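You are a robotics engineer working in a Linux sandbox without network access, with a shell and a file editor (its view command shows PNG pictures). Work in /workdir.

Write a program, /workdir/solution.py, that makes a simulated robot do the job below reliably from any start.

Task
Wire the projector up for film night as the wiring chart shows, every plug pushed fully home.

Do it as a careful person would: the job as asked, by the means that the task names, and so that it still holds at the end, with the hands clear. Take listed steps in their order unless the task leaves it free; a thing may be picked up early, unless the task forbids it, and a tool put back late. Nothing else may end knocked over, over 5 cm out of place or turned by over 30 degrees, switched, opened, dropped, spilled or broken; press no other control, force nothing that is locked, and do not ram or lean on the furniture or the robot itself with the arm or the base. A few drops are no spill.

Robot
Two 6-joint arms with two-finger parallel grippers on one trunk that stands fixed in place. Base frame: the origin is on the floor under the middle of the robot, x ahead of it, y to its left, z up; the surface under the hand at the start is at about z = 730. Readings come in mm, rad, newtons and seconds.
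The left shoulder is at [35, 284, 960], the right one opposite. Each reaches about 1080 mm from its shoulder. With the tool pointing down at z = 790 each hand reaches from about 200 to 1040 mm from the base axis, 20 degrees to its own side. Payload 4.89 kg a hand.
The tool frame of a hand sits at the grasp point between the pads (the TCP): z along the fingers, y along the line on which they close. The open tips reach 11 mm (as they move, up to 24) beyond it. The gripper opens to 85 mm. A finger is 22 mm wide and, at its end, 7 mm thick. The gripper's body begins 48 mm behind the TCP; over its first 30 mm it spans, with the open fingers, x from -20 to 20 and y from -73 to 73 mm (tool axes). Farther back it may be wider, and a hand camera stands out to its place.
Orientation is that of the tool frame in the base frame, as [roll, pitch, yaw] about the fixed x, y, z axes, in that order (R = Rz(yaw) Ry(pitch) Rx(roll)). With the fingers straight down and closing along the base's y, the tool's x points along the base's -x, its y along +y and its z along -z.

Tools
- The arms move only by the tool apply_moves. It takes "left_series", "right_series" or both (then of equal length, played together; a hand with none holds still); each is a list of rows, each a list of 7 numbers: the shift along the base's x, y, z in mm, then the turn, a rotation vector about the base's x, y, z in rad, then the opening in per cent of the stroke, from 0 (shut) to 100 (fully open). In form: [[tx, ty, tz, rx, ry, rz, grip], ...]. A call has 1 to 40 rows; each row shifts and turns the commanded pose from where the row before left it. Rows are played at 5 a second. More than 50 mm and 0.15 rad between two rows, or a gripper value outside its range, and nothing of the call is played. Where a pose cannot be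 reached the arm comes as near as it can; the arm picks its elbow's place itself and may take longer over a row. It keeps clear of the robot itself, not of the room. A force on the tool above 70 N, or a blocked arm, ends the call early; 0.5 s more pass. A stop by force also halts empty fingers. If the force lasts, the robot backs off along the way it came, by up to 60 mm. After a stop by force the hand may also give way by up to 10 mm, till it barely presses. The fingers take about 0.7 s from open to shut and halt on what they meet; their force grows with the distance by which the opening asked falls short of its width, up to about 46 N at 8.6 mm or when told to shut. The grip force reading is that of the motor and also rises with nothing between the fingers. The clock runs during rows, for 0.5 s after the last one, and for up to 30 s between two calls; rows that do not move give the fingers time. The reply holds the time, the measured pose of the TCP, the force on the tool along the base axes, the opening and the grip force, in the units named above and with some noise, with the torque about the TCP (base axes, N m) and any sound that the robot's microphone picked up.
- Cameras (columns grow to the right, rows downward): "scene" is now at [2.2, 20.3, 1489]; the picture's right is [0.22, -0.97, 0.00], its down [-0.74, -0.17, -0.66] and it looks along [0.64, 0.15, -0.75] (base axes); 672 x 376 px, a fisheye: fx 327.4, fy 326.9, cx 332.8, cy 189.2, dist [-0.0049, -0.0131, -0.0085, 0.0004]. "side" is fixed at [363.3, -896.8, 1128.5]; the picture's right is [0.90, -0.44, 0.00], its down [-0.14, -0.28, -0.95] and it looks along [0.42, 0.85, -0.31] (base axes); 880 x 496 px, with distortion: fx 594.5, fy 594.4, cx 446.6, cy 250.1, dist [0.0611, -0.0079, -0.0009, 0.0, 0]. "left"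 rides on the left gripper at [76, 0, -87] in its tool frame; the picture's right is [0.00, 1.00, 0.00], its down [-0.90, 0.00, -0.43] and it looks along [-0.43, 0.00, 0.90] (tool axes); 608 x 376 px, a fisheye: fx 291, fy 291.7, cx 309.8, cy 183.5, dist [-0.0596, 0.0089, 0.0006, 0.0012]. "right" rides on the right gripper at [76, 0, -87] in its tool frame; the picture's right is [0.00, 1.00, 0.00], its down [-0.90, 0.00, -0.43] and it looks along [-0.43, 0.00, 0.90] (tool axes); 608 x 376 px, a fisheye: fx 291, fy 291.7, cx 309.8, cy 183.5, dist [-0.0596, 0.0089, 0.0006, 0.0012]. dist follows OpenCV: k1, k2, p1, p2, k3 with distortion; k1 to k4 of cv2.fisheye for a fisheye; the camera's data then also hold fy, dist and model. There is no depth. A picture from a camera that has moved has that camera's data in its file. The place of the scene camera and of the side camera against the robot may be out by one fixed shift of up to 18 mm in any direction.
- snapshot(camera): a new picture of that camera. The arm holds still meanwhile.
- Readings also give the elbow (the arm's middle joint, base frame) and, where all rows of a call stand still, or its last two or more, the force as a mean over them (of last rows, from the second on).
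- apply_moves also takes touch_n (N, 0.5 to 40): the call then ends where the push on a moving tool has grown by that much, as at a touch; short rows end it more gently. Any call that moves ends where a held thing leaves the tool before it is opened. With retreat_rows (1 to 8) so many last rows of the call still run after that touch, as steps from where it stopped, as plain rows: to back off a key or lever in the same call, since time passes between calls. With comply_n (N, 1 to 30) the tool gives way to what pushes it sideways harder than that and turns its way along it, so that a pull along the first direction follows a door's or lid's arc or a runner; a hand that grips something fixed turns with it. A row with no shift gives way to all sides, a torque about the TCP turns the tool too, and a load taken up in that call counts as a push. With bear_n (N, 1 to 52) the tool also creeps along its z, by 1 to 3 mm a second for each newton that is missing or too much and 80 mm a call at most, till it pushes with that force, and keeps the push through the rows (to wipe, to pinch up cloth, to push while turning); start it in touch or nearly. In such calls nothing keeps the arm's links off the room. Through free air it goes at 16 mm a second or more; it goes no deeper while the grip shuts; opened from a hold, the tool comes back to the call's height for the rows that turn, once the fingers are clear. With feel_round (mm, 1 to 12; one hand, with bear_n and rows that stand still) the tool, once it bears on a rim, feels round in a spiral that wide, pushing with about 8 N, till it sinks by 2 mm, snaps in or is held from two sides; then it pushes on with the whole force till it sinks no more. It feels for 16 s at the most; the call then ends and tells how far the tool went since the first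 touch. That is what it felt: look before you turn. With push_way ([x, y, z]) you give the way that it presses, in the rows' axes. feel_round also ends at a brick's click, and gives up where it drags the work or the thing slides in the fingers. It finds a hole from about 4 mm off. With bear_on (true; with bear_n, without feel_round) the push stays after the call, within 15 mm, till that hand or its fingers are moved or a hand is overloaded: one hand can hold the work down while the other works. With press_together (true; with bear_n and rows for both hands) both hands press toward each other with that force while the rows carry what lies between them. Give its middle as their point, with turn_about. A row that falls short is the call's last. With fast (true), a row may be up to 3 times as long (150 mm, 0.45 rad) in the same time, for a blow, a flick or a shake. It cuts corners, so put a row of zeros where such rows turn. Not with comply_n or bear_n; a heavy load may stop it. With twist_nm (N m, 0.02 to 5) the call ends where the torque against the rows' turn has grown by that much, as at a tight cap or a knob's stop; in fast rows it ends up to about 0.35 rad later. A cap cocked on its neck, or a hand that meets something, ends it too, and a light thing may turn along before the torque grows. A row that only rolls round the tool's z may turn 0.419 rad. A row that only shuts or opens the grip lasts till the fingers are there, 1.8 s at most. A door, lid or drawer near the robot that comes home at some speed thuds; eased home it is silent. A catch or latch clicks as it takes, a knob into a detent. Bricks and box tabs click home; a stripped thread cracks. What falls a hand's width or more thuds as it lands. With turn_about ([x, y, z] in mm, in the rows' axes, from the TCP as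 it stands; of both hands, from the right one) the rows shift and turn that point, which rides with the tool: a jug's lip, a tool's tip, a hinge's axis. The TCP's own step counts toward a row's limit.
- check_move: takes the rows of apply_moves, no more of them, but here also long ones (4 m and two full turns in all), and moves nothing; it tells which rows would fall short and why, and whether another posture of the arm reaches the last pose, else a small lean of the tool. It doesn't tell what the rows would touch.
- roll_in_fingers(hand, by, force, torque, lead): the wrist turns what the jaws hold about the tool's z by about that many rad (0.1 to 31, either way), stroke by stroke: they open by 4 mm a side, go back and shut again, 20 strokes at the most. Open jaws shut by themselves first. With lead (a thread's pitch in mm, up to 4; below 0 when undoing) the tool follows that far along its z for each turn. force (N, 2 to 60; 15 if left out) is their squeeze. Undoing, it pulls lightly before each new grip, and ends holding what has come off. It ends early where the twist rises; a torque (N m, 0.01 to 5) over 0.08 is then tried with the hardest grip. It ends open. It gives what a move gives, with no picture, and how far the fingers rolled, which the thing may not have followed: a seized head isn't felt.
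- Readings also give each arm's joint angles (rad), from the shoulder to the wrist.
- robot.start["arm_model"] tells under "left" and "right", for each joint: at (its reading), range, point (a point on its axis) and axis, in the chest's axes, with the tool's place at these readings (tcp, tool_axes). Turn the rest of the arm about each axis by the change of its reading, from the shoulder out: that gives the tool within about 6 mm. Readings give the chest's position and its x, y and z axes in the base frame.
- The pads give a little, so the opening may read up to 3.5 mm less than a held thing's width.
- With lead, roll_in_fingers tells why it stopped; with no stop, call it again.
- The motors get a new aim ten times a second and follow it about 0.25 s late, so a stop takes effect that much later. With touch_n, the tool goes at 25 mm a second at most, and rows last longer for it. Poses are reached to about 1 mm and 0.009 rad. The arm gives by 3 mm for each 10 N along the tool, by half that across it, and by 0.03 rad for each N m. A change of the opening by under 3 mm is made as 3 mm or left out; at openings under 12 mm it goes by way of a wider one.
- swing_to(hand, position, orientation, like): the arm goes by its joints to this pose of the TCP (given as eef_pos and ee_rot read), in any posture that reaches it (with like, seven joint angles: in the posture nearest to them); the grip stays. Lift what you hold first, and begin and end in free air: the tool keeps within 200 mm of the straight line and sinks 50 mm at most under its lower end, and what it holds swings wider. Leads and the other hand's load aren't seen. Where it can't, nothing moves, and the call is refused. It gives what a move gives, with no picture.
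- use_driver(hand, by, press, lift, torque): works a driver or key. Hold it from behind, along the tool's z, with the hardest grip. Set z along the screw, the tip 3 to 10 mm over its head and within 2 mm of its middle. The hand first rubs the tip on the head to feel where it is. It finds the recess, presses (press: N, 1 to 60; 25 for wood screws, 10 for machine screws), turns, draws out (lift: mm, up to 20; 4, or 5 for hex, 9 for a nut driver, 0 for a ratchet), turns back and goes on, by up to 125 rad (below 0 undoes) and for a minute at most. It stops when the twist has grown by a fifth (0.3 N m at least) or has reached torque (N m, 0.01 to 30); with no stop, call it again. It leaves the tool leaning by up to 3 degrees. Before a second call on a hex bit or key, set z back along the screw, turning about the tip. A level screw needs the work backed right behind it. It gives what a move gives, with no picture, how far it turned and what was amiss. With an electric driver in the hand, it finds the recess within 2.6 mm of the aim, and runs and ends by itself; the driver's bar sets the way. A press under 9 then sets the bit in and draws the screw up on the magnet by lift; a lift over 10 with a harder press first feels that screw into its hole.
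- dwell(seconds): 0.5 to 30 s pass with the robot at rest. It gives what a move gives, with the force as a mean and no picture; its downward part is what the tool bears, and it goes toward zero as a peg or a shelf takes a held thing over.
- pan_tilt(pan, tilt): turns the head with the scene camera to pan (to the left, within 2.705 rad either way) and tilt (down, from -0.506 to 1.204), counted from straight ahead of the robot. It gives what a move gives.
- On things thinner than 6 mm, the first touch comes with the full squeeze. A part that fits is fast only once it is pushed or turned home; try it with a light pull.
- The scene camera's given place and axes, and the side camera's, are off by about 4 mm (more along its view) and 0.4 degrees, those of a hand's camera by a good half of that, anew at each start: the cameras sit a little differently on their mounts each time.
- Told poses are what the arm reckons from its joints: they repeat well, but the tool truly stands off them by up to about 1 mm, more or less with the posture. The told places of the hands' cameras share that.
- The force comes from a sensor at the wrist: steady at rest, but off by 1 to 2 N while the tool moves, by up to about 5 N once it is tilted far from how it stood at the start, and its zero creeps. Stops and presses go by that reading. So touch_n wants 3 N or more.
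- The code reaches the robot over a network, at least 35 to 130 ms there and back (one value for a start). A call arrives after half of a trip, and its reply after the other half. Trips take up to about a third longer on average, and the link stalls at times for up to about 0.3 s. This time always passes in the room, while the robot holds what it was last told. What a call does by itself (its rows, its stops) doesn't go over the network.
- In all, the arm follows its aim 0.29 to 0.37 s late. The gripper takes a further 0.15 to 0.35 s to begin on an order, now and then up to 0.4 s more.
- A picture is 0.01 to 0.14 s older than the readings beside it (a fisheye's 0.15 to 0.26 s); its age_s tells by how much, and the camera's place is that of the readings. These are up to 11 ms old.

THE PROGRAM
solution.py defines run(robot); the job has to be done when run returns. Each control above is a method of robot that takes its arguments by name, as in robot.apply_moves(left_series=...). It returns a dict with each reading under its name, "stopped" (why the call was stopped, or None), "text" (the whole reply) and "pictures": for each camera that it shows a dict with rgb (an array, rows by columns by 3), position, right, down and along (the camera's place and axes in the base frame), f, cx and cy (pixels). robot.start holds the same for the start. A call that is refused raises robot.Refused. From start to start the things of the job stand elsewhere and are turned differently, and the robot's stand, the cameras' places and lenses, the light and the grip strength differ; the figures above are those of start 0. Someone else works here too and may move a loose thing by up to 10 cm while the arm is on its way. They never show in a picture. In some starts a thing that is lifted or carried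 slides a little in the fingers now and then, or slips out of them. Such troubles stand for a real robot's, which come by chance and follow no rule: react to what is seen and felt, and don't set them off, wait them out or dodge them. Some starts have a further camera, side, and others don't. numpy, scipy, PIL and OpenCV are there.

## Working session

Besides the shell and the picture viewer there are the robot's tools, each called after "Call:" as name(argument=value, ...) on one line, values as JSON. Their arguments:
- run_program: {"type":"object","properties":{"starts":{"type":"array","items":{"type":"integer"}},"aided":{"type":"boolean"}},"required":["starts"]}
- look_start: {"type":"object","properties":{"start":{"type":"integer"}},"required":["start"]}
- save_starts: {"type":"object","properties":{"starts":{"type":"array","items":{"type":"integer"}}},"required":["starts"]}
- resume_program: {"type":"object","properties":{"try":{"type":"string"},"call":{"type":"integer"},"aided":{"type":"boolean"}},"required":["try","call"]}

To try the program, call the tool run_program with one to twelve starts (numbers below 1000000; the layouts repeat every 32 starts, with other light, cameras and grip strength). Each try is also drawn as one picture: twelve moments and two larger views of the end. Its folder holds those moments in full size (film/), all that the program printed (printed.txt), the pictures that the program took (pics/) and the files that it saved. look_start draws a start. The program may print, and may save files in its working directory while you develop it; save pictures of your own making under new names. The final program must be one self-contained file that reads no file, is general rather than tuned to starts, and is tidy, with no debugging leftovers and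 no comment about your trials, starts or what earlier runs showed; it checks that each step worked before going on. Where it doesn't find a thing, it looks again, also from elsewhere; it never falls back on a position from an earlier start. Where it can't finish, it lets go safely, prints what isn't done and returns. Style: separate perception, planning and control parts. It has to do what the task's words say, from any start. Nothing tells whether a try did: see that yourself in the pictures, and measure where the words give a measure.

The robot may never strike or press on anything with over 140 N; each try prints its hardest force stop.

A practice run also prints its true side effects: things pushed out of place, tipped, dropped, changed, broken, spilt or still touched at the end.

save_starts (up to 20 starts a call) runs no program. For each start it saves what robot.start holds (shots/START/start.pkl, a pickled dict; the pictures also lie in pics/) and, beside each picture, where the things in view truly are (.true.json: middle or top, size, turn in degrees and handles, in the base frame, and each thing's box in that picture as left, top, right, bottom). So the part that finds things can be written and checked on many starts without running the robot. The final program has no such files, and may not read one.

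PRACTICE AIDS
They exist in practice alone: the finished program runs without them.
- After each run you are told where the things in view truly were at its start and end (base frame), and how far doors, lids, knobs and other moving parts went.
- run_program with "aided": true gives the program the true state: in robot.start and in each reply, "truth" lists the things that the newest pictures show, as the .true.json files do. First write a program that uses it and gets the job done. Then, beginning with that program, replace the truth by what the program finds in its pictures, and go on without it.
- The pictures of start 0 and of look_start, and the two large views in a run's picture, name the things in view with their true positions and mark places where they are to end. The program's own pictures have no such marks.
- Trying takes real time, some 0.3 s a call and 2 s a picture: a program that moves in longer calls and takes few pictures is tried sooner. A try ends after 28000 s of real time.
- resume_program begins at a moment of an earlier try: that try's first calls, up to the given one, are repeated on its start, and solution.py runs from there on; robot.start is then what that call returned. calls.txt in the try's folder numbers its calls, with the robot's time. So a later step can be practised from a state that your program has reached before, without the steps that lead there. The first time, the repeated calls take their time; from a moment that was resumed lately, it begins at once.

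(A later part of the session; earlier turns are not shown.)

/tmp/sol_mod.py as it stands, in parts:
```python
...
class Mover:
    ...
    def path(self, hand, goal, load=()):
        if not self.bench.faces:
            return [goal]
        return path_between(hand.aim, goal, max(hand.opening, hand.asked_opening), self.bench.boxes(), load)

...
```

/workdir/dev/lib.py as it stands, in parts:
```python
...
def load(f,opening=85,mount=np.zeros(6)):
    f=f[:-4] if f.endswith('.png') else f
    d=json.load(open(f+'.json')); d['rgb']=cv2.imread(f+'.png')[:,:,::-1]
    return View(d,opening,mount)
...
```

View /workdir/view/ends_a.png

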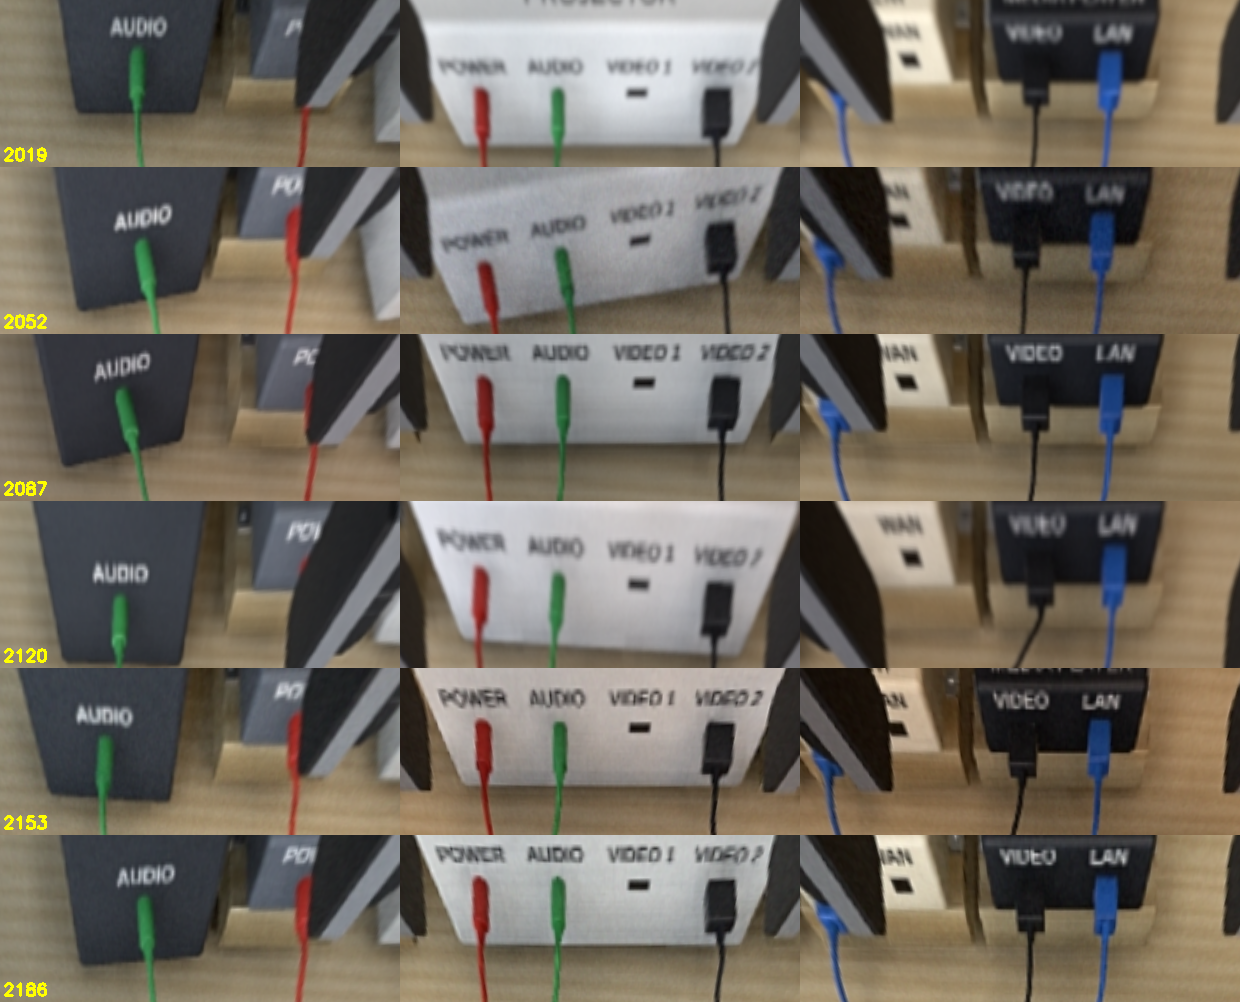

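View /workdir/view/ends_b.png

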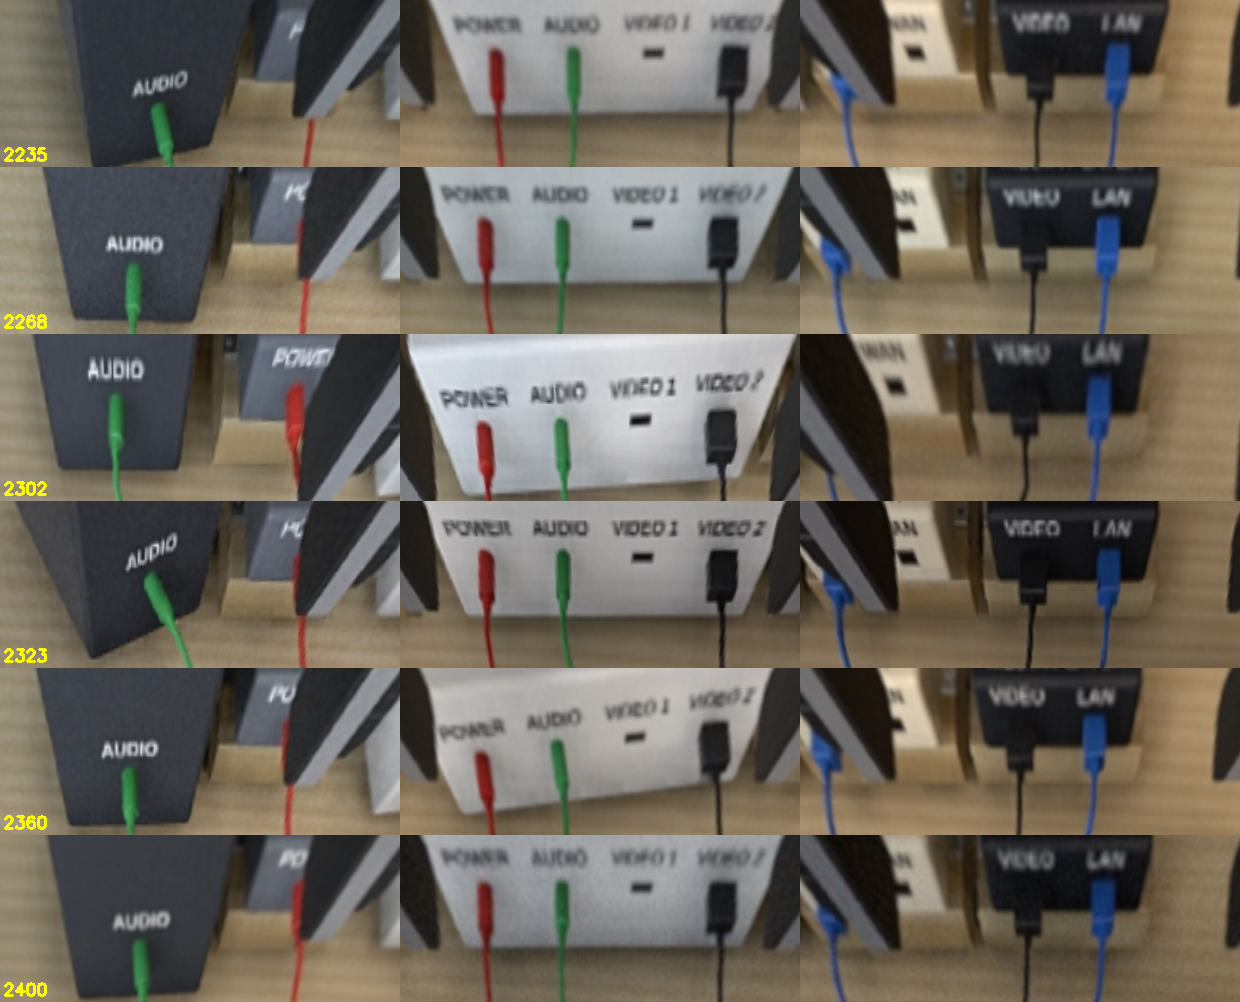

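View /workdir/view/charts.png

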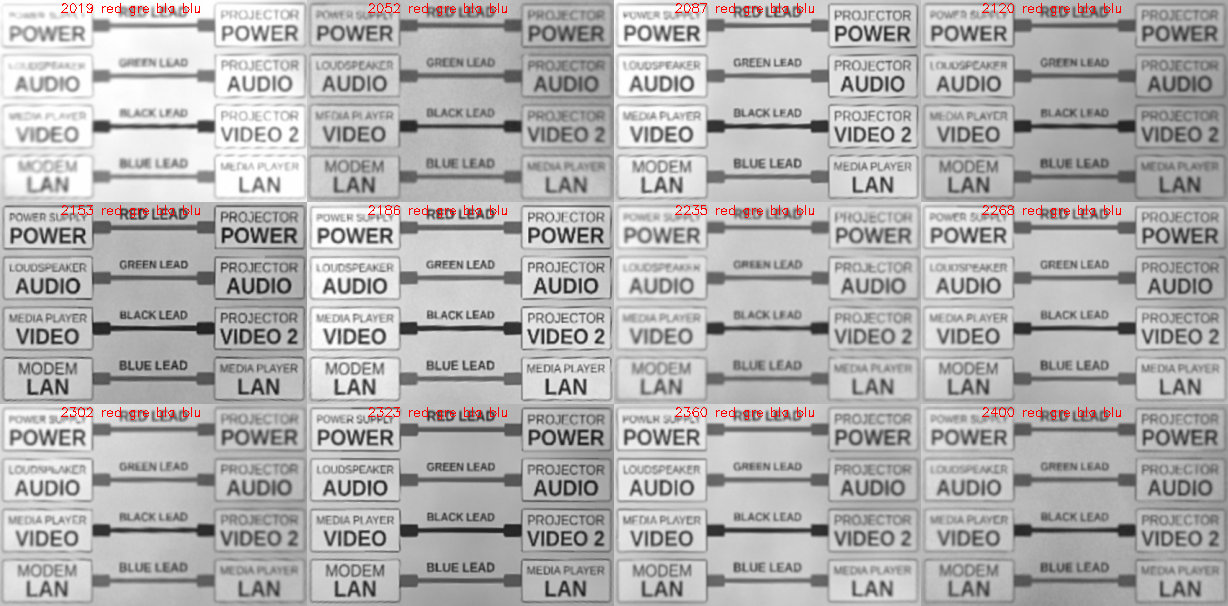

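```bash
cd /workdir && cat parts/70_control.py parts/72_mover.py parts/78_scout.py
```

```text
# =============================================================================
# Control
# =============================================================================

class Setback(Exception):
    """A step did not work out; the job goes on from a new look at the table."""


class Hand:
    """One arm with its gripper and camera. It keeps track of the pose that the arm was told."""

    def __init__(self, body, name):
        self.body, self.name = body, name
        self.side = 1 if name == "left" else -1
        self.mount = np.zeros(6)
        self.asked_opening = FULL_OPENING
        self.forget_aim()

    def _reading(self, name):
        return self.body.reading[f"{self.name}_{name}"]

    @property
    def place(self):
        return np.array(self._reading("eef_pos"), float)

    @property
    def axes(self):
        return Rotation.from_euler("xyz", self._reading("ee_rot")).as_matrix()

    @property
    def force(self):
        return np.array(self._reading("contact_force"), float)

    @property
    def torque(self):
        return np.array(self._reading("ft_torque"), float)

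    @property
    def opening(self):
        return float(self._reading("grip_width"))

    @property
    def holds(self):
        return not self.asked_opening and self.opening > 1.5

    @property
    def aim(self):
        return pose_of(self.aim_place, self.aim_axes)

    def forget_aim(self):
        self.aim_place, self.aim_axes = self.place, self.axes

    def still_row(self):
        return [0.0] * 6 + [float(np.clip(100 * self.asked_opening / FULL_OPENING, 0, 100))]

    def rows_through(self, poses, step):
        """Rows that lead through the poses; the aim moves on to the last one."""
        rows = []
        for goal in poses:
            start = self.aim
            turn = abs(goal.heading - start.heading) + abs(goal.lean - start.lean)
            count = max(1, int(np.ceil(max(np.linalg.norm(goal.place - start.place) / step,
                                           turn / min(0.12, step / 100)))))
            for k in range(1, count + 1):
                pose = start.toward(goal, k / count)
                twist = Rotation.from_matrix(pose.axes @ self.aim_axes.T).as_rotvec()
                rows.append([*map(float, pose.place - self.aim_place), *map(float, twist), self.still_row()[6]])
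                self.aim_place, self.aim_axes = pose.place, pose.axes
        return rows

    def go(self, *poses, step=40.0, settle=0, **guards):
        """Moves through the poses; tells whether it got there unstopped."""
        return self.body.play({self: self.rows_through(poses, step)}, settle, **guards)

    def shift(self, shift, **options):
        return self.go(self.aim.shifted(shift), **options)

    def grip(self, opening):
        self.asked_opening = opening
        self.body.play({self: [self.still_row()]}, settle=2)

    def pinch(self, width):
        """Shuts the fingers on a thing of that width, meeting it slowly."""
        rows = []
        for self.asked_opening in (width + 2.5, max(width - 1.5, 0.0), 0.0):
            rows.append(self.still_row())
        self.body.play({self: rows}, settle=2)

    def look(self):
        picture = self.body.robot.snapshot(camera=self.name)["pictures"][self.name]
        return View(picture, self.opening, self.mount)


class Body:
    """Plays the hands' rows; keeps the newest readings, and the clicks of plugs that snap in or pop out."""

    def __init__(self, robot):
        self.robot, self.reading = robot, robot.start
        self.clicks = []
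        self.hands = [Hand(self, name) for name in HANDS]

    def other(self, hand):
        return next(h for h in self.hands if h is not hand)

    def go(self, goals, settle=0):
        """Moves several hands at once, each through its poses."""
        return self.play({hand: hand.rows_through(poses, 40.0) for hand, poses in goals.items()}, settle)

    def _apply(self, series, guards):
        try:
            self.reading = self.robot.apply_moves(**series, **guards)
        except self.robot.Refused as refusal:
            print("A move was refused:", refusal)
            return False
        heard = " ".join(re.findall("(?m)^heard.*", self.reading["text"]))
        self.clicks += re.findall("snap|pop", heard)
        if "thud" in heard:
            print("Something was heard to fall.")
        return not self.reading["stopped"]

    def play(self, rows, settle=0, **guards):
        length = max(map(len, rows.values())) + settle
        rows = {hand: series + [hand.still_row()] * (length - len(series)) for hand, series in rows.items()}
        for first in range(0, length, 40):
            series = {f"{hand.name}_series": part[first:first + 40] for hand, part in rows.items()}
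            if not self._apply(series, guards):
                for hand in rows:
                    hand.forget_aim()
                return False
        for hand in rows:
            if np.linalg.norm(hand.force) < 4.0:
                hand.aim_place = hand.aim_place + 0.25 * (hand.place - hand.aim_place)
        return True


def facing_ahead(x, y, z, lean_degrees=0.0):
    return Pose(np.array([x, y, z], float), 0.0, np.radians(lean_degrees))


class Mover:
    """Brings the hands about clear of the devices, and takes, carries and lays down plugs."""

    CARRY_Z, CLEAR_OF_LEADS_Z, SNAG_FORCE = 835.0, 920.0, 8.0

    def __init__(self, body, bench, reaches):
        self.body, self.bench, self.reaches = body, bench, reaches

    @staticmethod
    def parking(hand):
        return facing_ahead(540, 600 * hand.side, 1000)

    def path(self, hand, goal, load=()):
        if not self.bench.faces:
            return [goal]
        return path_between(hand.aim, goal, max(hand.opening, hand.asked_opening), self.bench.boxes(), load)

    def within_reach(self, hand, pose):
        """The pose, or one nearer and higher that the hand reaches with room to spare."""
        while self.bench.faces and room_at(pose, hand.asked_opening, self.bench.boxes()) < 8:
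            pose = pose.shifted(np.array([-3.0, 0.0, 5.0]))
        while self.reaches[hand.name].spare(pose) < SPARE_REACH + 5 and pose.place[0] > 400:
            pose = pose.shifted(np.array([-7.0, 7.0 * hand.side, 0.0]))
        return pose

    def bring(self, goals):
        """Moves empty hands to their goals; a hand without one gets out of the way."""
        paths = {hand: self.path(hand, goals.get(hand) or self.parking(hand)) for hand in self.body.hands}
        if not self.body.go(paths, settle=3):
            for hand in self.body.hands:
                self.withdraw(hand)
            raise Setback("a hand has met something on its way")

    def take(self, hand, grasp):
        """Pinches at the table, or just over a lead that lies alongside; tells whether the hold is a full one."""
        hand.asked_opening = grasp.opening
        self.bring({hand: grasp.hover})
        for above, step, touch in ((14, 5.0, 5), (4, 2.5, 4), (-3.5, 0.8, 4)):
            if not hand.go(grasp.pose.shifted(above * UP), step=step, settle=2 * (above > 4), touch_n=touch):
                break
        hand.forget_aim()
        log('  touched', round(hand.place[2] - grasp.pose.place[2], 2), hand.force)  # DEV
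        if hand.place[2] > grasp.pose.place[2] + 5.5:
            raise Setback("something is in the fingers' way")
        hand.shift(0.7 * UP, settle=2)
        hand.pinch(grasp.width)
        log('  gripped', hand.opening, hand.place - grasp.pose.place)  # DEV
        if hand.opening > grasp.width + 1.2 and not grasp.back and hand.place[2] < grasp.pose.place[2] + 3.0:
            hand.grip(grasp.opening)
            hand.shift(LEAD_WIDTH * UP, settle=2)
            hand.pinch(grasp.width)
            log('  gripped', hand.opening, hand.place - grasp.pose.place)  # DEV
        if not hand.holds:
            raise Setback("the fingers closed on nothing")
        if grasp.back and hand.opening > 1.5 * LEAD_WIDTH:
            raise Setback("the fingers closed on more than the lead")
        return abs(hand.opening - grasp.width) < 1.2 and hand.place[2] < grasp.pose.place[2] + 3.0

    def take_in_socket(self, hand, pose, width):
        """Pinches a plug that sticks out of a socket."""
        hand.asked_opening = width + 14
        self.bring({hand: pose.shifted(-HOVER * pose.axes[:, 2])})
        if hand.go(pose, step=4, settle=2, touch_n=5):
            hand.pinch(width)
        log('  gripped', hand.opening)  # DEV
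        if not hand.holds or hand.opening < width - 2:
            raise Setback("the fingers did not close on the plug in the socket")

    def carry(self, hand, *poses):
        """Moves what the hand holds, and stops at a pull on its lead."""
        width = hand.opening
        arrived = hand.go(*poses, step=5, settle=2, touch_n=self.SNAG_FORCE)
        if abs(hand.opening - width) > 2.0:
            raise Setback("the plug has slipped")
        if not arrived:
            log('  SNAG', hand.place, hand.force); hand.look()  # DEV
            raise Setback("the lead is caught")

    def lift(self, hand, plug, z):
        """Draws the plug back, out from under whatever lies on its pin, and up to that height."""
        start, back = hand.aim, -ahead(plug.heading)
        rise = z - start.place[2]
        path = [start.shifted(8 * UP + 15 * back), start.shifted(rise * UP + max(15, 0.3 * rise) * back)]
        if (room_along([start] + path, hand.opening, self.bench.boxes()) < 5
                or self.reaches[hand.name].spare(path[-1]) < SPARE_REACH):
            path = [start.shifted(rise * UP)]
        self.carry(hand, *path)

    def lay_down(self, hand, pose):
        self.carry(hand, *self.path(hand, pose.shifted(max(hand.aim.place[2] - pose.place[2], 30.0) * UP)))
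        self.lower(hand, pose)

    @staticmethod
    def lower(hand, pose):
        if hand.go(pose.shifted(15 * UP), step=5, touch_n=5):
            hand.go(pose.shifted(1.5 * UP), step=2, touch_n=4)

    def put_back(self, hand, pose):
        """Lays what the hand holds down where it was taken, or else right below."""
        try:
            if np.linalg.norm((hand.place - pose.place)[:2]) > 30:
                self.carry(hand, hand.aim.shifted(max(0.0, self.CARRY_Z - 20 - hand.place[2]) * UP))
                self.lay_down(hand, pose)
                return
        except Setback as setback:
            log('  SETBACK2', setback)  # DEV
            pose = hand.aim.shifted((pose.place[2] - hand.place[2]) * UP)
        if hand.holds and hand.place[2] > pose.place[2] + 5:
            self.lower(hand, pose)

    def let_go(self, hand):
        if not hand.asked_opening:
            hand.grip(max(hand.opening + 12, 20.0))
        self.withdraw(hand)

    def withdraw(self, hand):
        """Draws the fingers out upward, and works them free of a lead that holds on to them."""
        def above(pose):
            return pose.shifted(max(0.0, self.CLEAR_OF_LEADS_Z - pose.place[2]) * UP)

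        out = hand.aim.shifted(-35 * hand.axes[:, 2])
        if hand.go(out, above(out), step=5, touch_n=6):
            return
        for aside, pull in ((20, 6), (-40, 6), (50, 10), (-60, 10), (30, 20), (0, 35)):
            log('  HOOKED', hand.place, hand.force); hand.look()  # DEV
            hand.shift(aside * rightward(hand.aim.heading) - 10 * UP, step=5, touch_n=6)
            if room_at(hand.aim, 60, self.bench.boxes()) > 5:
                hand.grip(60.0)
            if hand.go(above(hand.aim).shifted(100 * UP), step=5, touch_n=pull):
                return


# =============================================================================
# Looking: takes the cameras to where they see what the job needs to know
# =============================================================================

class Scout:
    """Keeps the bench up to date, and the newest maps of the table."""

    def __init__(self, body, bench, mover):
        self.body, self.bench, self.mover = body, bench, mover
        self.maps, self.mistaken = [], []

    def look_from(self, poses):
        """A view from each of the given hands' poses, or from as near to it as the hand gets."""
        for hand in poses:
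            hand.asked_opening = FULL_OPENING
        self.mover.bring({hand: self.mover.within_reach(hand, pose) for hand, pose in poses.items()})
        return [hand.look() for hand in poses]

    def look_in_pair(self, left_pose, right_pose):
        return self.look_from(dict(zip(self.body.hands, (left_pose, right_pose))))

    def hands_by_nearness(self, place):
        return sorted(self.body.hands, key=lambda hand: -hand.side * place[1])

    # ---- the devices and the chart

    def find_devices(self, names):
        faces, views = self.bench.faces, []
        taken = {name: faces[name].taken if name in faces else frozenset() for name in names}
        for x, stations in ((730, ((280, -150), (80, -370))), (640, ((380, -50), (180, -480))),
                            (690, ((330, -260), (0, -560)))):
            for left_y, right_y in stations:
                views += self.look_in_pair(facing_ahead(x, left_y, 925, 42), facing_ahead(x, right_y, 925, 42))
            found = find_faces(views, taken)
            log('FOUND', list(found.values()))  # DEV
            faces.update(found)
            if len(found) == len(names):
                return views
        raise Setback("the " + " and the ".join(sorted(set(names) - set(found))) + " cannot be found")

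    def calibrate(self, hand):
        """Finds how the hand's camera sits on its mount, from views of the projector's front."""
        face, views = self.bench.faces["PROJECTOR"], []
        target = face.point(-50 * hand.side, 10)
        for turn, lean, distance, above in ((0, 45, 230, 0), (-38, 35, 230, -3), (-38, 5, 230, 0), (0, 0, 210, 0),
                                            (38, 5, 230, 0), (38, 35, 230, -3), (0, 30, 170, 8), (0, 15, 230, -15)):
            pose = viewpoint(target, face.heading + np.radians(turn), np.radians(lean), distance, np.radians(above))
            views += self.look_from({hand: pose})
        fitted, mount = fit_face(views, face, with_mount=True)
        if fitted is None or fitted.score < 0.72:
            raise Setback("the projector is not where it was seen")
        log(hand.name, fitted, mount[:3], np.degrees(mount[3:]))  # DEV
        hand.mount, self.bench.faces["PROJECTOR"] = mount, fitted

    def read_wiring(self):
        behind_projector = self.bench.faces["PROJECTOR"].middle + np.array([290.0, 0.0, 180.0])
        for aside, distance in ((-45, 380), (-45, 440), (120, 420), (-220, 420)):
            centre = behind_projector + np.array([0.0, aside, 0.0])
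            for hand in self.hands_by_nearness(centre):
                view, = self.look_from({hand: viewpoint(centre, 0.0, np.radians(62), distance, np.radians(-11))})
                sockets = read_chart(view, centre)
                if sockets:
                    return sockets
        raise Setback("the wiring chart cannot be read")

    def get_bearings(self):
        """Finds the devices, calibrates the cameras on them and reads the chart."""
        views = self.find_devices(list(DEVICES))
        for number, hand in enumerate(self.body.hands):
            self.calibrate(hand)
            for view in views[number::2]:
                view.set_mount(hand.mount)
        for name, face in self.bench.faces.items():
            if name != "PROJECTOR":
                self.bench.faces[name] = fit_face(views, face)[0] or face
        self.bench.first_faces = dict(self.bench.faces)
        self.bench.sockets = self.read_wiring()

    def follow_devices(self, views):
        """Keeps up with the devices that stand loose."""
        loose = [name for name, shape in DEVICES.items() if not shape.plinth]
        for name in loose:
            face = self.bench.faces[name]
            fitted, _ = fit_face(views, face)
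            log('  refit', name, fitted and (fitted.middle - face.middle, round(np.degrees(fitted.heading - face.heading), 1), round(fitted.score, 2)))  # DEV
            if fitted is None or fitted.score < 0.65:
                self.find_devices(loose)
                return
            if np.linalg.norm((fitted.middle - face.middle)[:2]) > 5:
                self.bench.faces[name] = fitted

    def measure_socket(self, hand, socket, load):
        """Measures a socket's device with the hand that holds the plug, looking past its fingers."""
        face, seat, views = self.bench.faces[socket.device], self.bench.seat(socket), []
        side = np.sign((hand.place - seat.middle) @ rightward(face.heading)) or 1.0
        for aside, up in ((35, 82), (-35, 82), (-50, 105), (50, 105)):
            place = seat.point(-60) + up * UP + side * aside * rightward(face.heading)
            pose = self.mover.within_reach(hand, Pose(place, face.heading, np.radians(41)))
            self.mover.carry(hand, *self.mover.path(hand, pose, load))
            views.append(hand.look())
            fitted = fit_face(views, face)[0] if len(views) > 1 else None
            if len(views) > 1: log('  socket', fitted and (fitted.middle, fitted.middle - face.middle, round(np.degrees(fitted.heading), 1), round(fitted.score, 2)))  # DEV
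            if fitted and fitted.score > 0.65:
                self.bench.faces[socket.device] = fitted
                return
        raise Setback("the socket is not where it was seen")

    # ---- the plugs

    def table_map(self, view, centre, radius, step):
        return TableMap(view, list(self.bench.faces.values()), self.bench.seated_plugs(), centre, radius, step)

    def wide_maps(self, views):
        return [self.table_map(view, np.array([780.0, view.place[1]]), 310, 1.25) for view in views]

    def shows_plug(self, socket):
        shown = [table.shows_seated(self.bench.seat(socket)) for table in self.maps]
        log('  shown', socket, shown)  # DEV
        return max((value for value in shown if value is not None), default=1.0) > 0.45

    def loose_plugs(self, colour):
        return distinct([plug for table in self.maps for plug in table.plugs(colour)
                         if not any(plug.is_near(other, 25) for other in self.mistaken)])

    def check_seats(self):
        """A plug that does not show in its socket has come out if a pop was heard or one plug too many lies loose."""
        done = [socket for socket in self.bench.sockets if self.bench.is_done(socket)]
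        popped = self.body.clicks.count("snap") - self.body.clicks.count("pop") < len(done)
        for socket in [socket for socket in done if not self.shows_plug(socket)]:
            loose = sum(plug.score > 0.8 for plug in self.loose_plugs(socket.colour))
            if popped or loose > len(self.bench.to_do(socket.colour)):
                print(f"The {socket.colour} plug has come out of {socket.device} {socket.label}.")
                self.bench.mark(socket, False)

    def plugs_in_sight(self, colour):
        return self.loose_plugs(colour)[:len(self.bench.to_do(colour))]

    def hidden_plugs(self, colour, in_sight):
        """Stand-ins for the plugs that do not show, at the lead's ends that no other plug accounts for."""
        missing = len(self.bench.to_do(colour)) - len(in_sight)
        known = in_sight + self.bench.seated_plugs()
        ends = lead_ends(self.maps, colour) if missing else []
        return [end for end in ends if not any(end.is_near(plug, 90) for plug in known)][:missing]

    def survey(self):
        """Looks over the table and checks the seated plugs; gives the loose ones."""
        y = self.bench.faces["PROJECTOR"].middle[1]
        left, middle, right = (facing_ahead(685, y + aside, 957, 10) for aside in (345, 0, -360))
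        views = self.look_in_pair(left, right) + self.look_from({self.hands_by_nearness(middle.place)[0]: middle})
        log('VIEWS')  # DEV
        self.follow_devices(views)
        self.maps = self.wide_maps(views)
        self.check_seats()
        plugs = {colour: self.plugs_in_sight(colour) for colour in PLUGS if self.bench.to_do(colour)}
        if sum(map(len, plugs.values())) < len(self.bench.to_do()):
            for left_y, right_y in ((460, -180), (170, -540)):
                self.maps += self.wide_maps(self.look_in_pair(facing_ahead(760, y + left_y, 940, -5),
                                                              facing_ahead(760, y + right_y, 940, -5)))
            for colour in plugs:
                in_sight = self.plugs_in_sight(colour)
                plugs[colour] = in_sight + self.hidden_plugs(colour, in_sight)
        log('survey', [(p.colour, p.middle[:2], round(np.degrees(p.heading)), round(p.score, 2)) for ps in plugs.values() for p in ps])  # DEV
        return [plug for of_colour in plugs.values() for plug in of_colour]

    def close_viewpoint(self, hand, target):
        """The steepest view of the target from close by that the hand reaches."""
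        reach = self.mover.reaches[hand.name]
        away = heading_of(target - reach.pivot)
        poses = [viewpoint(target, heading, np.radians(lean), 205, np.radians(-13.5))
                 for heading, lean in ((0.0, -5), (away, 0), (away, 8), (away, 16), (away, 28))]
        return next((pose for pose in poses if reach.spare(pose.shifted(20 * UP)) > SPARE_REACH + 5), poses[-1])

    def look_closely(self, hand, plug):
        """Measures a plug and its surroundings from above; gives the plug, if it is there, and the map."""
        target = plug.middle if plug.score else plug.lead[len(plug.lead) // 3]
        view, = self.look_from({hand: self.close_viewpoint(hand, target)})
        table = self.table_map(view, target, 240, 0.8)
        near = [seen for seen in table.plugs(plug.colour) if seen.score > 0.6 and seen.is_near(plug, 35)]
        if not plug.score:
            near += sorted(lead_ends([table], plug.colour), key=lambda end: np.linalg.norm(end.middle - plug.middle))
        log('  close', [(p.middle[:2], round(np.degrees(p.heading)), round(p.score, 2), len(p.lead)) for p in near], true_plug(self, plug))  # DEV
        return next(iter(near), None), table
```

```bash
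cd /workdir && cat parts/80_job.py parts/75_insertion.py
```

```text
# =============================================================================
# The job
# =============================================================================

class Job:
    """Looks, chooses a plug and handles it, over and over, till the wiring is as the chart shows."""

    MOST_STEPS, MOST_REPEATS = 60, 7

    def __init__(self, robot):
        self.body, self.bench = Body(robot), Bench()
        self.hands = {hand.name: hand for hand in self.body.hands}
        self.reaches = {name: Reach(robot.start, name) for name in HANDS}
        self.mover = Mover(self.body, self.bench, self.reaches)
        self.scout = Scout(self.body, self.bench, self.mover)
        self.doubts = Counter()

    @property
    def planner(self):
        return GraspPlanner(self.reaches, self.bench.boxes())

    def choose(self, plugs):
        for task in self.bench.order(plugs):
            grasp = self.planner.best_grasp(task, Clutter(self.scout.maps, task))
            if grasp:
                log('CHOSEN', task.socket, task.plug.middle[:2], 'CLEAR' if task.keep_out else '', '' if task.plug.score else 'HIDDEN')  # DEV
                return task, grasp
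        raise Setback("no loose plug is in sight and in reach")

    def settle_grasp(self, task, grasp):
        """Measures the plug from close by, last with the hand that is to take it; gives the grasp as planned anew."""
        first, settled = self.hands[grasp.hand], None
        for hand in (first, self.body.other(first)):
            plug, table = self.scout.look_closely(hand, task.plug)
            if plug:
                task.plug = plug
                settled = self.planner.best_grasp(task, Clutter([table], task), hand.name)
                if settled is None or settled.hand == hand.name:
                    break
        if settled is None:
            task.tries["looks"] += 1
            self.scout.mistaken.append(task.plug)
            raise Setback("the plug is not where it was seen, or out of reach")
        log('  grasp', settled.hand, settled.style[0], settled.back, round(np.degrees(wrapped(settled.pose.heading - task.plug.heading))), round(np.degrees(settled.pose.lean)), round(settled.cost, 1))  # DEV
        return settled

    def plug_in(self, hand, task):
        plug, lean = task.plug, pose_of(hand.place, hand.axes).lean
        held = hand.axes.T @ (plug.middle - hand.place) * [1, 0, 1]
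        load = [held + hand.axes.T @ ahead(plug.heading) * along for along in (0, HALF_BODY + plug.shape.pin)]
        self.mover.lift(hand, plug, Mover.CARRY_Z)
        self.scout.measure_socket(hand, task.socket, load)
        insertion = Insertion(hand, held, lean, self.bench.seat(task.socket))
        self.mover.carry(hand, insertion.pose(-35, up=25), insertion.pose(-18))
        hand.look()  # DEV
        self.doubts[task.socket] = 2
        insertion.run(self.bench.leeway(task.socket.device))
        log('  RESULT', task.socket, hand.name, round(insertion.depth, 1), self.body.clicks[insertion.earlier_clicks:])  # DEV
        self.bench.mark(task.socket, True)

    def shift(self, hand, task, grasp):
        rest = self.planner.resting_pose(task, grasp, Clutter(self.scout.maps, task))
        log('  rest', rest.place, round(np.degrees(rest.heading)))  # DEV
        self.mover.lift(hand, task.plug, hand.place[2] + min(40 + grasp.back / 2, 100))
        self.mover.lay_down(hand, rest)

    @contextmanager
    def letting_go(self, hand, rest):
        """Leaves the hand empty and clear; after a setback it first lays what it holds down at the rest."""
        try:
            yield
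        except Setback:
            if hand.holds:
                self.mover.put_back(hand, rest)
            raise
        finally:
            self.mover.let_go(hand)
            hand.look()  # DEV

    def handle(self, task, grasp):
        """Takes a plug, and plugs it in or lays it down in a better place."""
        hand = self.hands[grasp.hand]
        task.tries[grasp.style] += 1
        self.scout.mistaken.clear()
        with self.letting_go(hand, grasp.pose):
            full_hold = self.mover.take(hand, grasp)
            hand.look()  # DEV
            if full_hold and grasp.for_plugging:
                self.plug_in(hand, task)
            else:
                self.shift(hand, task, grasp)

    def is_part_way_in(self, socket, plugs):
        """Whether a plug that was tried in the socket shows there and is missing among the loose ones."""
        in_sight = sum(plug.score > 0 for plug in plugs if plug.colour == socket.colour)
        missing = in_sight < len(self.bench.to_do(socket.colour))
        return self.doubts[socket] > 0 and missing and self.scout.shows_plug(socket)

    def take_out(self, socket):
        """Takes a plug that hangs part way in its socket, and lays it on the table."""
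        log('CHOSEN', socket, 'TAKE OUT')  # DEV
        self.doubts[socket] -= 1
        seat = self.bench.seat(socket)
        name, lean = self.planner.ways_to_plug(seat)[0]
        hand, hanging = self.hands[name], replace(seat, middle=seat.point(-4.0) - 6.0 * UP)
        pose, rest = self.planner.plugging_pose(hanging, lean), straight_pinch(seat.lying_at(seat.point(-110)), lean)
        with self.letting_go(hand, rest):
            self.mover.take_in_socket(hand, pose, seat.shape.width)
            insertion = Insertion(hand, pose.axes.T @ (seat.point(-4.0) - pose.place), lean, seat)
            insertion.pull_out()
            self.bench.mark(socket, insertion.snapped)
            if hand.holds:
                self.mover.put_back(hand, rest)

    def step(self):
        """Does the next thing; tells whether a look over the table has shown the job done."""
        if not self.bench.sockets:
            self.scout.get_bearings()
        plugs = self.scout.survey()
        if not self.bench.to_do():
            return True
        unfinished = [socket for socket in self.bench.to_do() if self.is_part_way_in(socket, plugs)]
        if unfinished:
            self.take_out(unfinished[0])
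        else:
            task, grasp = self.choose(plugs)
            self.handle(task, self.settle_grasp(task, grasp))
        return False

    def work(self):
        """Goes on till the job is seen to be done or is stuck; gives what held it up, or None."""
        setbacks = Counter()
        for _ in range(self.MOST_STEPS):
            try:
                if self.step():
                    print(_ + 1, 'steps')  # DEV
                    return None
                setbacks.clear()
            except Setback as setback:
                log('  SETBACK', setback)  # DEV
                print(f"Looking again, because {setback}.")
                setbacks[str(setback)] += 1
                if setbacks[str(setback)] > self.MOST_REPEATS:
                    return str(setback)
        return "too many tries were needed"

    def run(self):
        hindrance = self.work()
        self.body.go({hand: self.mover.path(hand, self.mover.parking(hand)) for hand in self.body.hands})
        if hindrance is None:
            print("Done: every plug has snapped home, and none has come out again.")
        else:
            left = self.bench.to_do() or ["the last check" if self.bench.sockets else "all of the wiring"]
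            print(f"Not done, because {hindrance}:", *left, sep="\n  ")


def run(robot):
    Job(robot).run()


class Insertion:
    """Feels a held plug into its socket and pushes it till it snaps home."""

    SEARCH = ((0, 0), (0, 2.2), (0, -2.2), (2, 0), (-2, 0), (0, 4.4), (0, -4.4),
              (2, 2.2), (-2, 2.2), (2, -2.2), (-2, -2.2))
    ROCKING = np.radians([(-3.5, 0), (6, 0), (-3.5, 3), (0, -6), (1, 3)])
    SAG = np.radians(4.5)
    TOUCH, PROBE, BY_FRICTION, FROM_BEHIND = 2.5, 8.5, 24.0, (38.0, 54.0)
    GIVE = 0.3
    MOST_SLIDE, DRAW_BACK = 60.0, 14.0

    def __init__(self, hand, held, lean, seat):
        """held is the place of the plug's middle in the tool frame."""
        self.hand, self.held, self.lean, self.seat = hand, held, lean, seat
        self.zero_force, self.zero_torque = hand.force, hand.torque
        self.earlier_clicks = len(hand.body.clicks)

    def pose(self, depth, right=0.0, up=0.0):
        """The hand's pose with the pin's tip so deep in the socket."""
        middle = self.seat.point(depth - self.seat.shape.pin) + right * rightward(self.seat.heading) + up * UP
        return Pose(middle - tool_axes(self.seat.heading, self.lean) @ self.held, self.seat.heading, self.lean)

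    @property
    def depth(self):
        middle = self.hand.place + self.hand.axes @ self.held
        return self.seat.shape.pin + (middle - self.seat.middle) @ ahead(self.seat.heading)

    @property
    def slide(self):
        """How far the device has given way to the push."""
        return self.depth - self.seat.shape.pin

    @property
    def inward(self):
        return ahead(self.hand.aim.heading)

    @property
    def push(self):
        return (self.zero_force - self.hand.force) @ self.inward

    @property
    def snapped(self):
        return self.hand.body.clicks[self.earlier_clicks:][-1:] == ["snap"]

    def ease_off(self, more=0.0):
        strain = self.push - np.clip(self.push, -2.0, 2.0)
        self.hand.shift(-(self.GIVE * strain + more) * self.inward, step=3, settle=2)

    def probe(self, start, offset):
        """Pushes lightly at a place; gives the depths of the first touch and of the stop."""
        for _ in range(2):
            self.hand.go(self.pose(start, *offset), step=3, settle=2)
        self.zero_force, self.zero_torque = self.hand.force, self.hand.torque
        log('  TRY', self.seat.colour, self.hand.name, offset)  # DEV
        touch = np.inf
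        while self.push < self.PROBE and not self.snapped:
            if self.slide > 5 or not self.hand.shift(self.inward, settle=2):
                raise Setback("the pin meets no socket")
            log('    in', np.array([self.depth, self.push]), (self.hand.force - self.zero_force)[1:], self.snapped)  # DEV
            if self.push > self.TOUCH:
                touch = min(touch, self.depth)
        return touch, self.depth

    def find_hole(self):
        """In the hole the pin sinks as the push grows; on the case it stops dead."""
        start, stops = -6.0, {}
        if not self.hand.go(self.pose(start), step=4, touch_n=5):
            start = self.depth - 5.0
        for offset in self.SEARCH:
            touch, stops[offset] = self.probe(start, offset)
            deepest = max(stops, key=stops.get)
            sank = stops[deepest] - min(stops.values()) > 1.3
            if self.snapped or stops[offset] - touch > 0.7 or (sank and deepest == offset):
                return
            start = min(stops.values()) - 3.0
            self.ease_off(self.depth - start)
            if sank:
                self.probe(start, deepest)
                return
        raise Setback("the pin does not find its hole")

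    def swung(self, pitch, turn):
        """The hand's aim, turned about the socket's mouth."""
        aim = self.hand.aim
        mouth = self.held + aim.axes.T @ (HALF_BODY * self.inward)
        swung = Pose(aim.place, aim.heading + turn, aim.lean + pitch)
        return swung.shifted((aim.axes - swung.axes) @ mouth)

    def drive(self, most_push):
        """Pushes in small steps, giving way sideways and turning with a device that slides."""
        while not self.snapped and self.push < most_push and self.slide < self.MOST_SLIDE:
            force, torque = self.hand.force - self.zero_force, self.hand.torque - self.zero_torque
            mouth = self.hand.axes @ self.held + HALF_BODY * self.inward
            moment = (torque - np.cross(mouth / 1000, force))[2]
            turn = np.clip(0.045 * (moment - np.clip(moment, -0.025, 0.025)), -0.008, 0.008)
            aside = np.clip(0.1 * (force + self.push * self.inward), -0.6, 0.6)
            if not self.hand.go(self.swung(0.0, turn).shifted(1.2 * self.inward + aside), settle=2):
                raise Setback("the push has grown too hard")
            log('    dr', np.array([self.depth, self.push]), (self.hand.force - self.zero_force)[1:], round(moment, 3), round(np.degrees(self.hand.aim.heading), 1), self.hand.opening, self.snapped)  # DEV

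    def press(self, most_push):
        """Pushes the plug in, and rocks it a little where it binds."""
        self.drive(most_push)
        for pitch, turn in self.ROCKING:
            if not self.snapped:
                self.hand.go(self.swung(pitch, turn), step=2, settle=2)
                log('    rock', np.degrees([pitch, turn]), np.array([self.depth, self.push]), (self.hand.force - self.zero_force)[1:], self.snapped)  # DEV
                self.drive(most_push)

    def shift_grip(self, shift):
        """Moves the fingers along a plug that its socket holds."""
        hand = self.hand
        self.ease_off()
        hand.grip(self.seat.shape.width + 9)
        hand.shift(shift, step=5, settle=2)
        self.held = self.held - hand.axes.T @ shift
        hand.grip(0.0)
        log('  BEHIND', hand.opening, hand.force - self.zero_force); hand.look()  # DEV

    @property
    def by_body(self):
        return self.hand.opening > self.seat.shape.width - 2

    def take_by_body(self):
        if not self.by_body:
            self.shift_grip(20.0 * self.inward - UP)

    def take_from_behind(self):
        """Takes the half-seated plug by its boot, so that the fingers' edges push on its body, and props it up."""
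        hand = self.hand
        edge = hand.axes @ [-FINGER_WIDTH / 2, 0, FINGER_REACH]
        shift = hand.axes @ self.held + (BOOT_END + 2) * self.inward - 3.0 * UP - edge
        for _ in range(3):
            self.shift_grip(shift)
            if hand.holds and not self.by_body:
                hand.go(self.swung(-self.SAG, 0.0), step=2, settle=2)
                return
            shift = -6.0 * (self.inward if hand.holds else UP)
        raise Setback("the plug is not in its socket")

    def push_home(self):
        self.press(self.BY_FRICTION)
        if not self.snapped:
            self.take_from_behind()
            for most_push in self.FROM_BEHIND:
                self.press(most_push)
        self.ease_off()
        if not self.snapped:
            raise Setback("the plug does not snap home")

    def draw_back(self):
        """Draws the device a little way back by the plug's body, and pushes the plug in again if it comes loose."""
        self.take_by_body()
        goal = self.slide - self.DRAW_BACK
        while self.by_body and self.snapped and self.slide > goal and self.push > -self.BY_FRICTION:
            if not self.hand.shift(-2.0 * self.inward, settle=2):
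                break
            log('    back', np.array([self.depth, self.push]), self.hand.opening, self.snapped)  # DEV
        self.push_home()

    def pull_out(self):
        """Draws out a plug that has not gone home; lets go of one that sticks, or snaps home after all."""
        if self.hand.holds and not self.snapped and self.depth > 3:
            self.take_by_body()
        for _ in range(6):
            if self.hand.holds and not self.snapped and self.push > -self.BY_FRICTION:
                self.hand.shift(-2.5 * self.inward, settle=2)
        log('  PULLED', self.depth, self.push, self.hand.opening, self.snapped)  # DEV
        if self.snapped or not self.hand.go(self.pose(min(self.depth, 0.0) - 40), step=4, touch_n=12):
            self.ease_off()
            self.hand.grip(self.seat.shape.width + 12)

    def run(self, leeway):
        """Gets the plug home or out again; leeway is how far the device may slide."""
        try:
            self.find_hole()
            self.push_home()
            if self.slide > leeway:
                self.draw_back()
        except Setback:
            self.pull_out()
            if not self.snapped:
                raise
```

```bash
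cd /workdir && ls runs/018_start2302 && sed -n 325,412p runs/018_start2302/calls.txt | cut -c1-220; cat /tmp/t52.py; cat dev/build.sh
```

```text
calls.txt
film
film.png
pics
printed.txt
solution.py
325 685.4 s snapshot
326 688.5 s apply_moves
327 688.6 s snapshot
328 692.6 s apply_moves
329 692.7 s snapshot
330 696.8 s apply_moves
331 700.7 s apply_moves
332 702.4 s apply_moves
333 703.9 s apply_moves
334 711.2 s apply_moves
335 714.5 s apply_moves
336 714.6 s snapshot
337 714.7 s snapshot
338 717.8 s apply_moves
339 717.9 s snapshot
340 721.9 s apply_moves
341 722.0 s snapshot
342 726.8 s apply_moves
343 730.7 s apply_moves
344 732.3 s apply_moves
345 734.6 s apply_moves
346 735.9 s apply_moves
347 738.0 s apply_moves
348 743.3 s apply_moves
349 748.6 s apply_moves
350 752.3 s apply_moves
351 754.4 s apply_moves
352 756.1 s apply_moves
353 763.4 s apply_moves
354 767.6 s apply_moves
355 767.6 s snapshot
356 767.7 s snapshot
357 770.9 s apply_moves
358 770.9 s snapshot
359 777.2 s apply_moves
360 777.2 s snapshot
361 781.7 s apply_moves
362 785.6 s apply_moves
363 787.3 s apply_moves
364 790.0 s apply_moves
365 791.3 s apply_moves
366 793.2 s apply_moves
367 798.1 s apply_moves
368 805.6 s apply_moves
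369 805.6 s snapshot
370 809.8 s apply_moves
371 809.9 s snapshot
372 814.4 s apply_moves
373 815.7 s apply_moves
374 817.0 s apply_moves
375 818.3 s apply_moves
376 819.6 s apply_moves
377 820.9 s apply_moves
378 822.2 s apply_moves
379 823.5 s apply_moves
380 824.8 s apply_moves
381 826.1 s apply_moves
382 827.4 s apply_moves
383 828.7 s apply_moves
384 830.0 s apply_moves
385 831.3 s apply_moves
386 832.6 s apply_moves
387 833.9 s apply_moves
388 835.2 s apply_moves
389 836.5 s apply_moves
390 837.8 s apply_moves
391 839.1 s apply_moves
392 840.4 s apply_moves
393 841.7 s apply_moves
394 843.0 s apply_moves
395 844.3 s apply_moves
396 845.6 s apply_moves
397 846.9 s apply_moves
398 848.8 s apply_moves
399 851.1 s apply_moves
400 852.4 s apply_moves
401 854.5 s apply_moves
402 860.1 s apply_moves
403 862.8 s apply_moves
404 862.9 s snapshot
405 863.0 s snapshot
406 866.3 s apply_moves
407 866.3 s snapshot
408 870.4 s apply_moves
409 870.5 s snapshot
410 876.6 s apply_moves
411 876.6 s snapshot
412 881.0 s apply_moves
import sys; sys.path.insert(0,'/workdir/dev')
from lib import *
run='/workdir/runs/'+sys.argv[1]
ims=[]
for k in sys.argv[2].split(','):
    f=glob.glob(f'{run}/pics/{int(k):03d}_*.png')[0]
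    im=cv2.imread(f)[::-1,::-1][:,94:514].copy(); cv2.putText(im,os.path.basename(f)[:-4],(3,20),0,0.55,(0,255,255),2); ims.append(im)
sheet(ims,3)
#!/bin/bash
# dev build: with harness; "final": without the DEV lines
cd /workdir
if [ "$1" = final ]; then cat parts/*.py | grep -v '# DEV' > solution.py
else cat parts/*.py $1 dev/harness.py > solution.py; fi
python -m py_compile solution.py && wc -l solution.py
```

```bash
cd /workdir && cat runs/018_start2302/printed.txt | head -40; python - <<'E'
import glob,json,os
js=sorted(glob.glob('runs/018_start2302/pics/*.json'),key=lambda f:int(os.path.basename(f).split('_')[0]))
print(json.load(open(js[50])).keys())
for j in js:
    n=int(os.path.basename(j).split('_')[0])
    if 290<n<480:
        d=json.load(open(j)); print(os.path.basename(j),[round(v) for v in d['position']],d.get('clock'))
E
head -20 runs/018_start2302/calls.txt
```

```text
Looking again, because something is in the fingers' way.
Looking again, because the plug is not where it was seen, or out of reach.
Looking again, because the plug is not where it was seen, or out of reach.
Looking again, because the plug is not where it was seen, or out of reach.
Looking again, because the plug is not where it was seen, or out of reach.
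Looking again, because the plug is not where it was seen, or out of reach.
Looking again, because the plug is not where it was seen, or out of reach.
Looking again, because the plug is not where it was seen, or out of reach.
Looking again, because the plug is not where it was seen, or out of reach.
Looking again, because the plug is not where it was seen, or out of reach.
Looking again, because the plug is not where it was seen, or out of reach.
Looking again, because the plug is not where it was seen, or out of reach.
Looking again, because the plug is not where it was seen, or out of reach.
Looking again, because the plug is not where it was seen, or out of reach.
Looking again, because the plug is not where it was seen, or out of reach.
Looking again, because the plug is not where it was seen, or out of reach.
Looking again, because the plug is not where it was seen, or out of reach.
Looking again, because the lead is caught.
Looking again, because the plug is not where it was seen, or out of reach.
Looking again, because the plug is not where it was seen, or out of reach.
Looking again, because the plug is not where it was seen, or out of reach.
Looking again, because the plug is not where it was seen, or out of reach.
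Looking again, because the plug is not where it was seen, or out of reach.
Looking again, because the plug is not where it was seen, or out of reach.
Looking again, because the lead is caught.
Done: every plug has snapped home, and none has come out again.
dict_keys(['position', 'right', 'down', 'along', 'f', 'cx', 'cy', 'fy', 'dist', 'model', 'age_s'])
294_right.json [740, -385, 881] None
296_right.json [741, -315, 882] None
328_left.json [594, 381, 1029] None
329_right.json [596, -321, 1030] None
331_left.json [593, 36, 1029] None
333_left.json [784, 33, 917] None
349_left.json [594, 383, 1029] None
350_right.json [596, -323, 1030] None
352_left.json [594, 38, 1029] None
354_right.json [747, -56, 941] None
369_left.json [595, 382, 1030] None
370_right.json [595, -323, 1031] None
372_left.json [595, 37, 1030] None
374_left.json [721, 39, 940] None
382_left.json [594, 383, 1029] None
383_right.json [596, -322, 1030] None
385_left.json [593, 38, 1029] None
387_left.json [720, 38, 939] None
402_left.json [593, 383, 1029] None
403_right.json [596, -323, 1031] None
405_left.json [594, 38, 1029] None
408_right.json [713, -102, 942] None
417_right.json [743, -112, 880] None
419_right.json [742, -182, 879] None
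454_left.json [594, 382, 1030] None
455_right.json [596, -323, 1030] None
457_left.json [594, 37, 1030] None
459_left.json [588, 178, 940] None
461_right.json [590, 180, 940] None
463_left.json [594, 382, 1030] None
464_right.json [597, -322, 1030] None
466_left.json [595, 37, 1030] None
468_left.json [691, 498, 1034] None
469_right.json [693, -143, 1034] None
471_left.json [691, 207, 1034] None
472_right.json [693, -502, 1034] None
474_left.json [608, 233, 940] None
476_right.json [589, 180, 929] None
479_left.json [594, 381, 1030] None
1 2.7 s apply_moves
2 2.8 s snapshot
3 2.9 s snapshot
4 5.4 s apply_moves
5 5.5 s snapshot
6 5.5 s snapshot
7 32.0 s apply_moves
8 32.1 s snapshot
9 34.9 s apply_moves
10 34.9 s snapshot
11 37.2 s apply_moves
12 37.3 s snapshot
13 40.1 s apply_moves
14 40.1 s snapshot
15 42.9 s apply_moves
16 42.9 s snapshot
17 45.3 s apply_moves
18 45.3 s snapshot
19 48.1 s apply_moves
20 48.1 s snapshot
```

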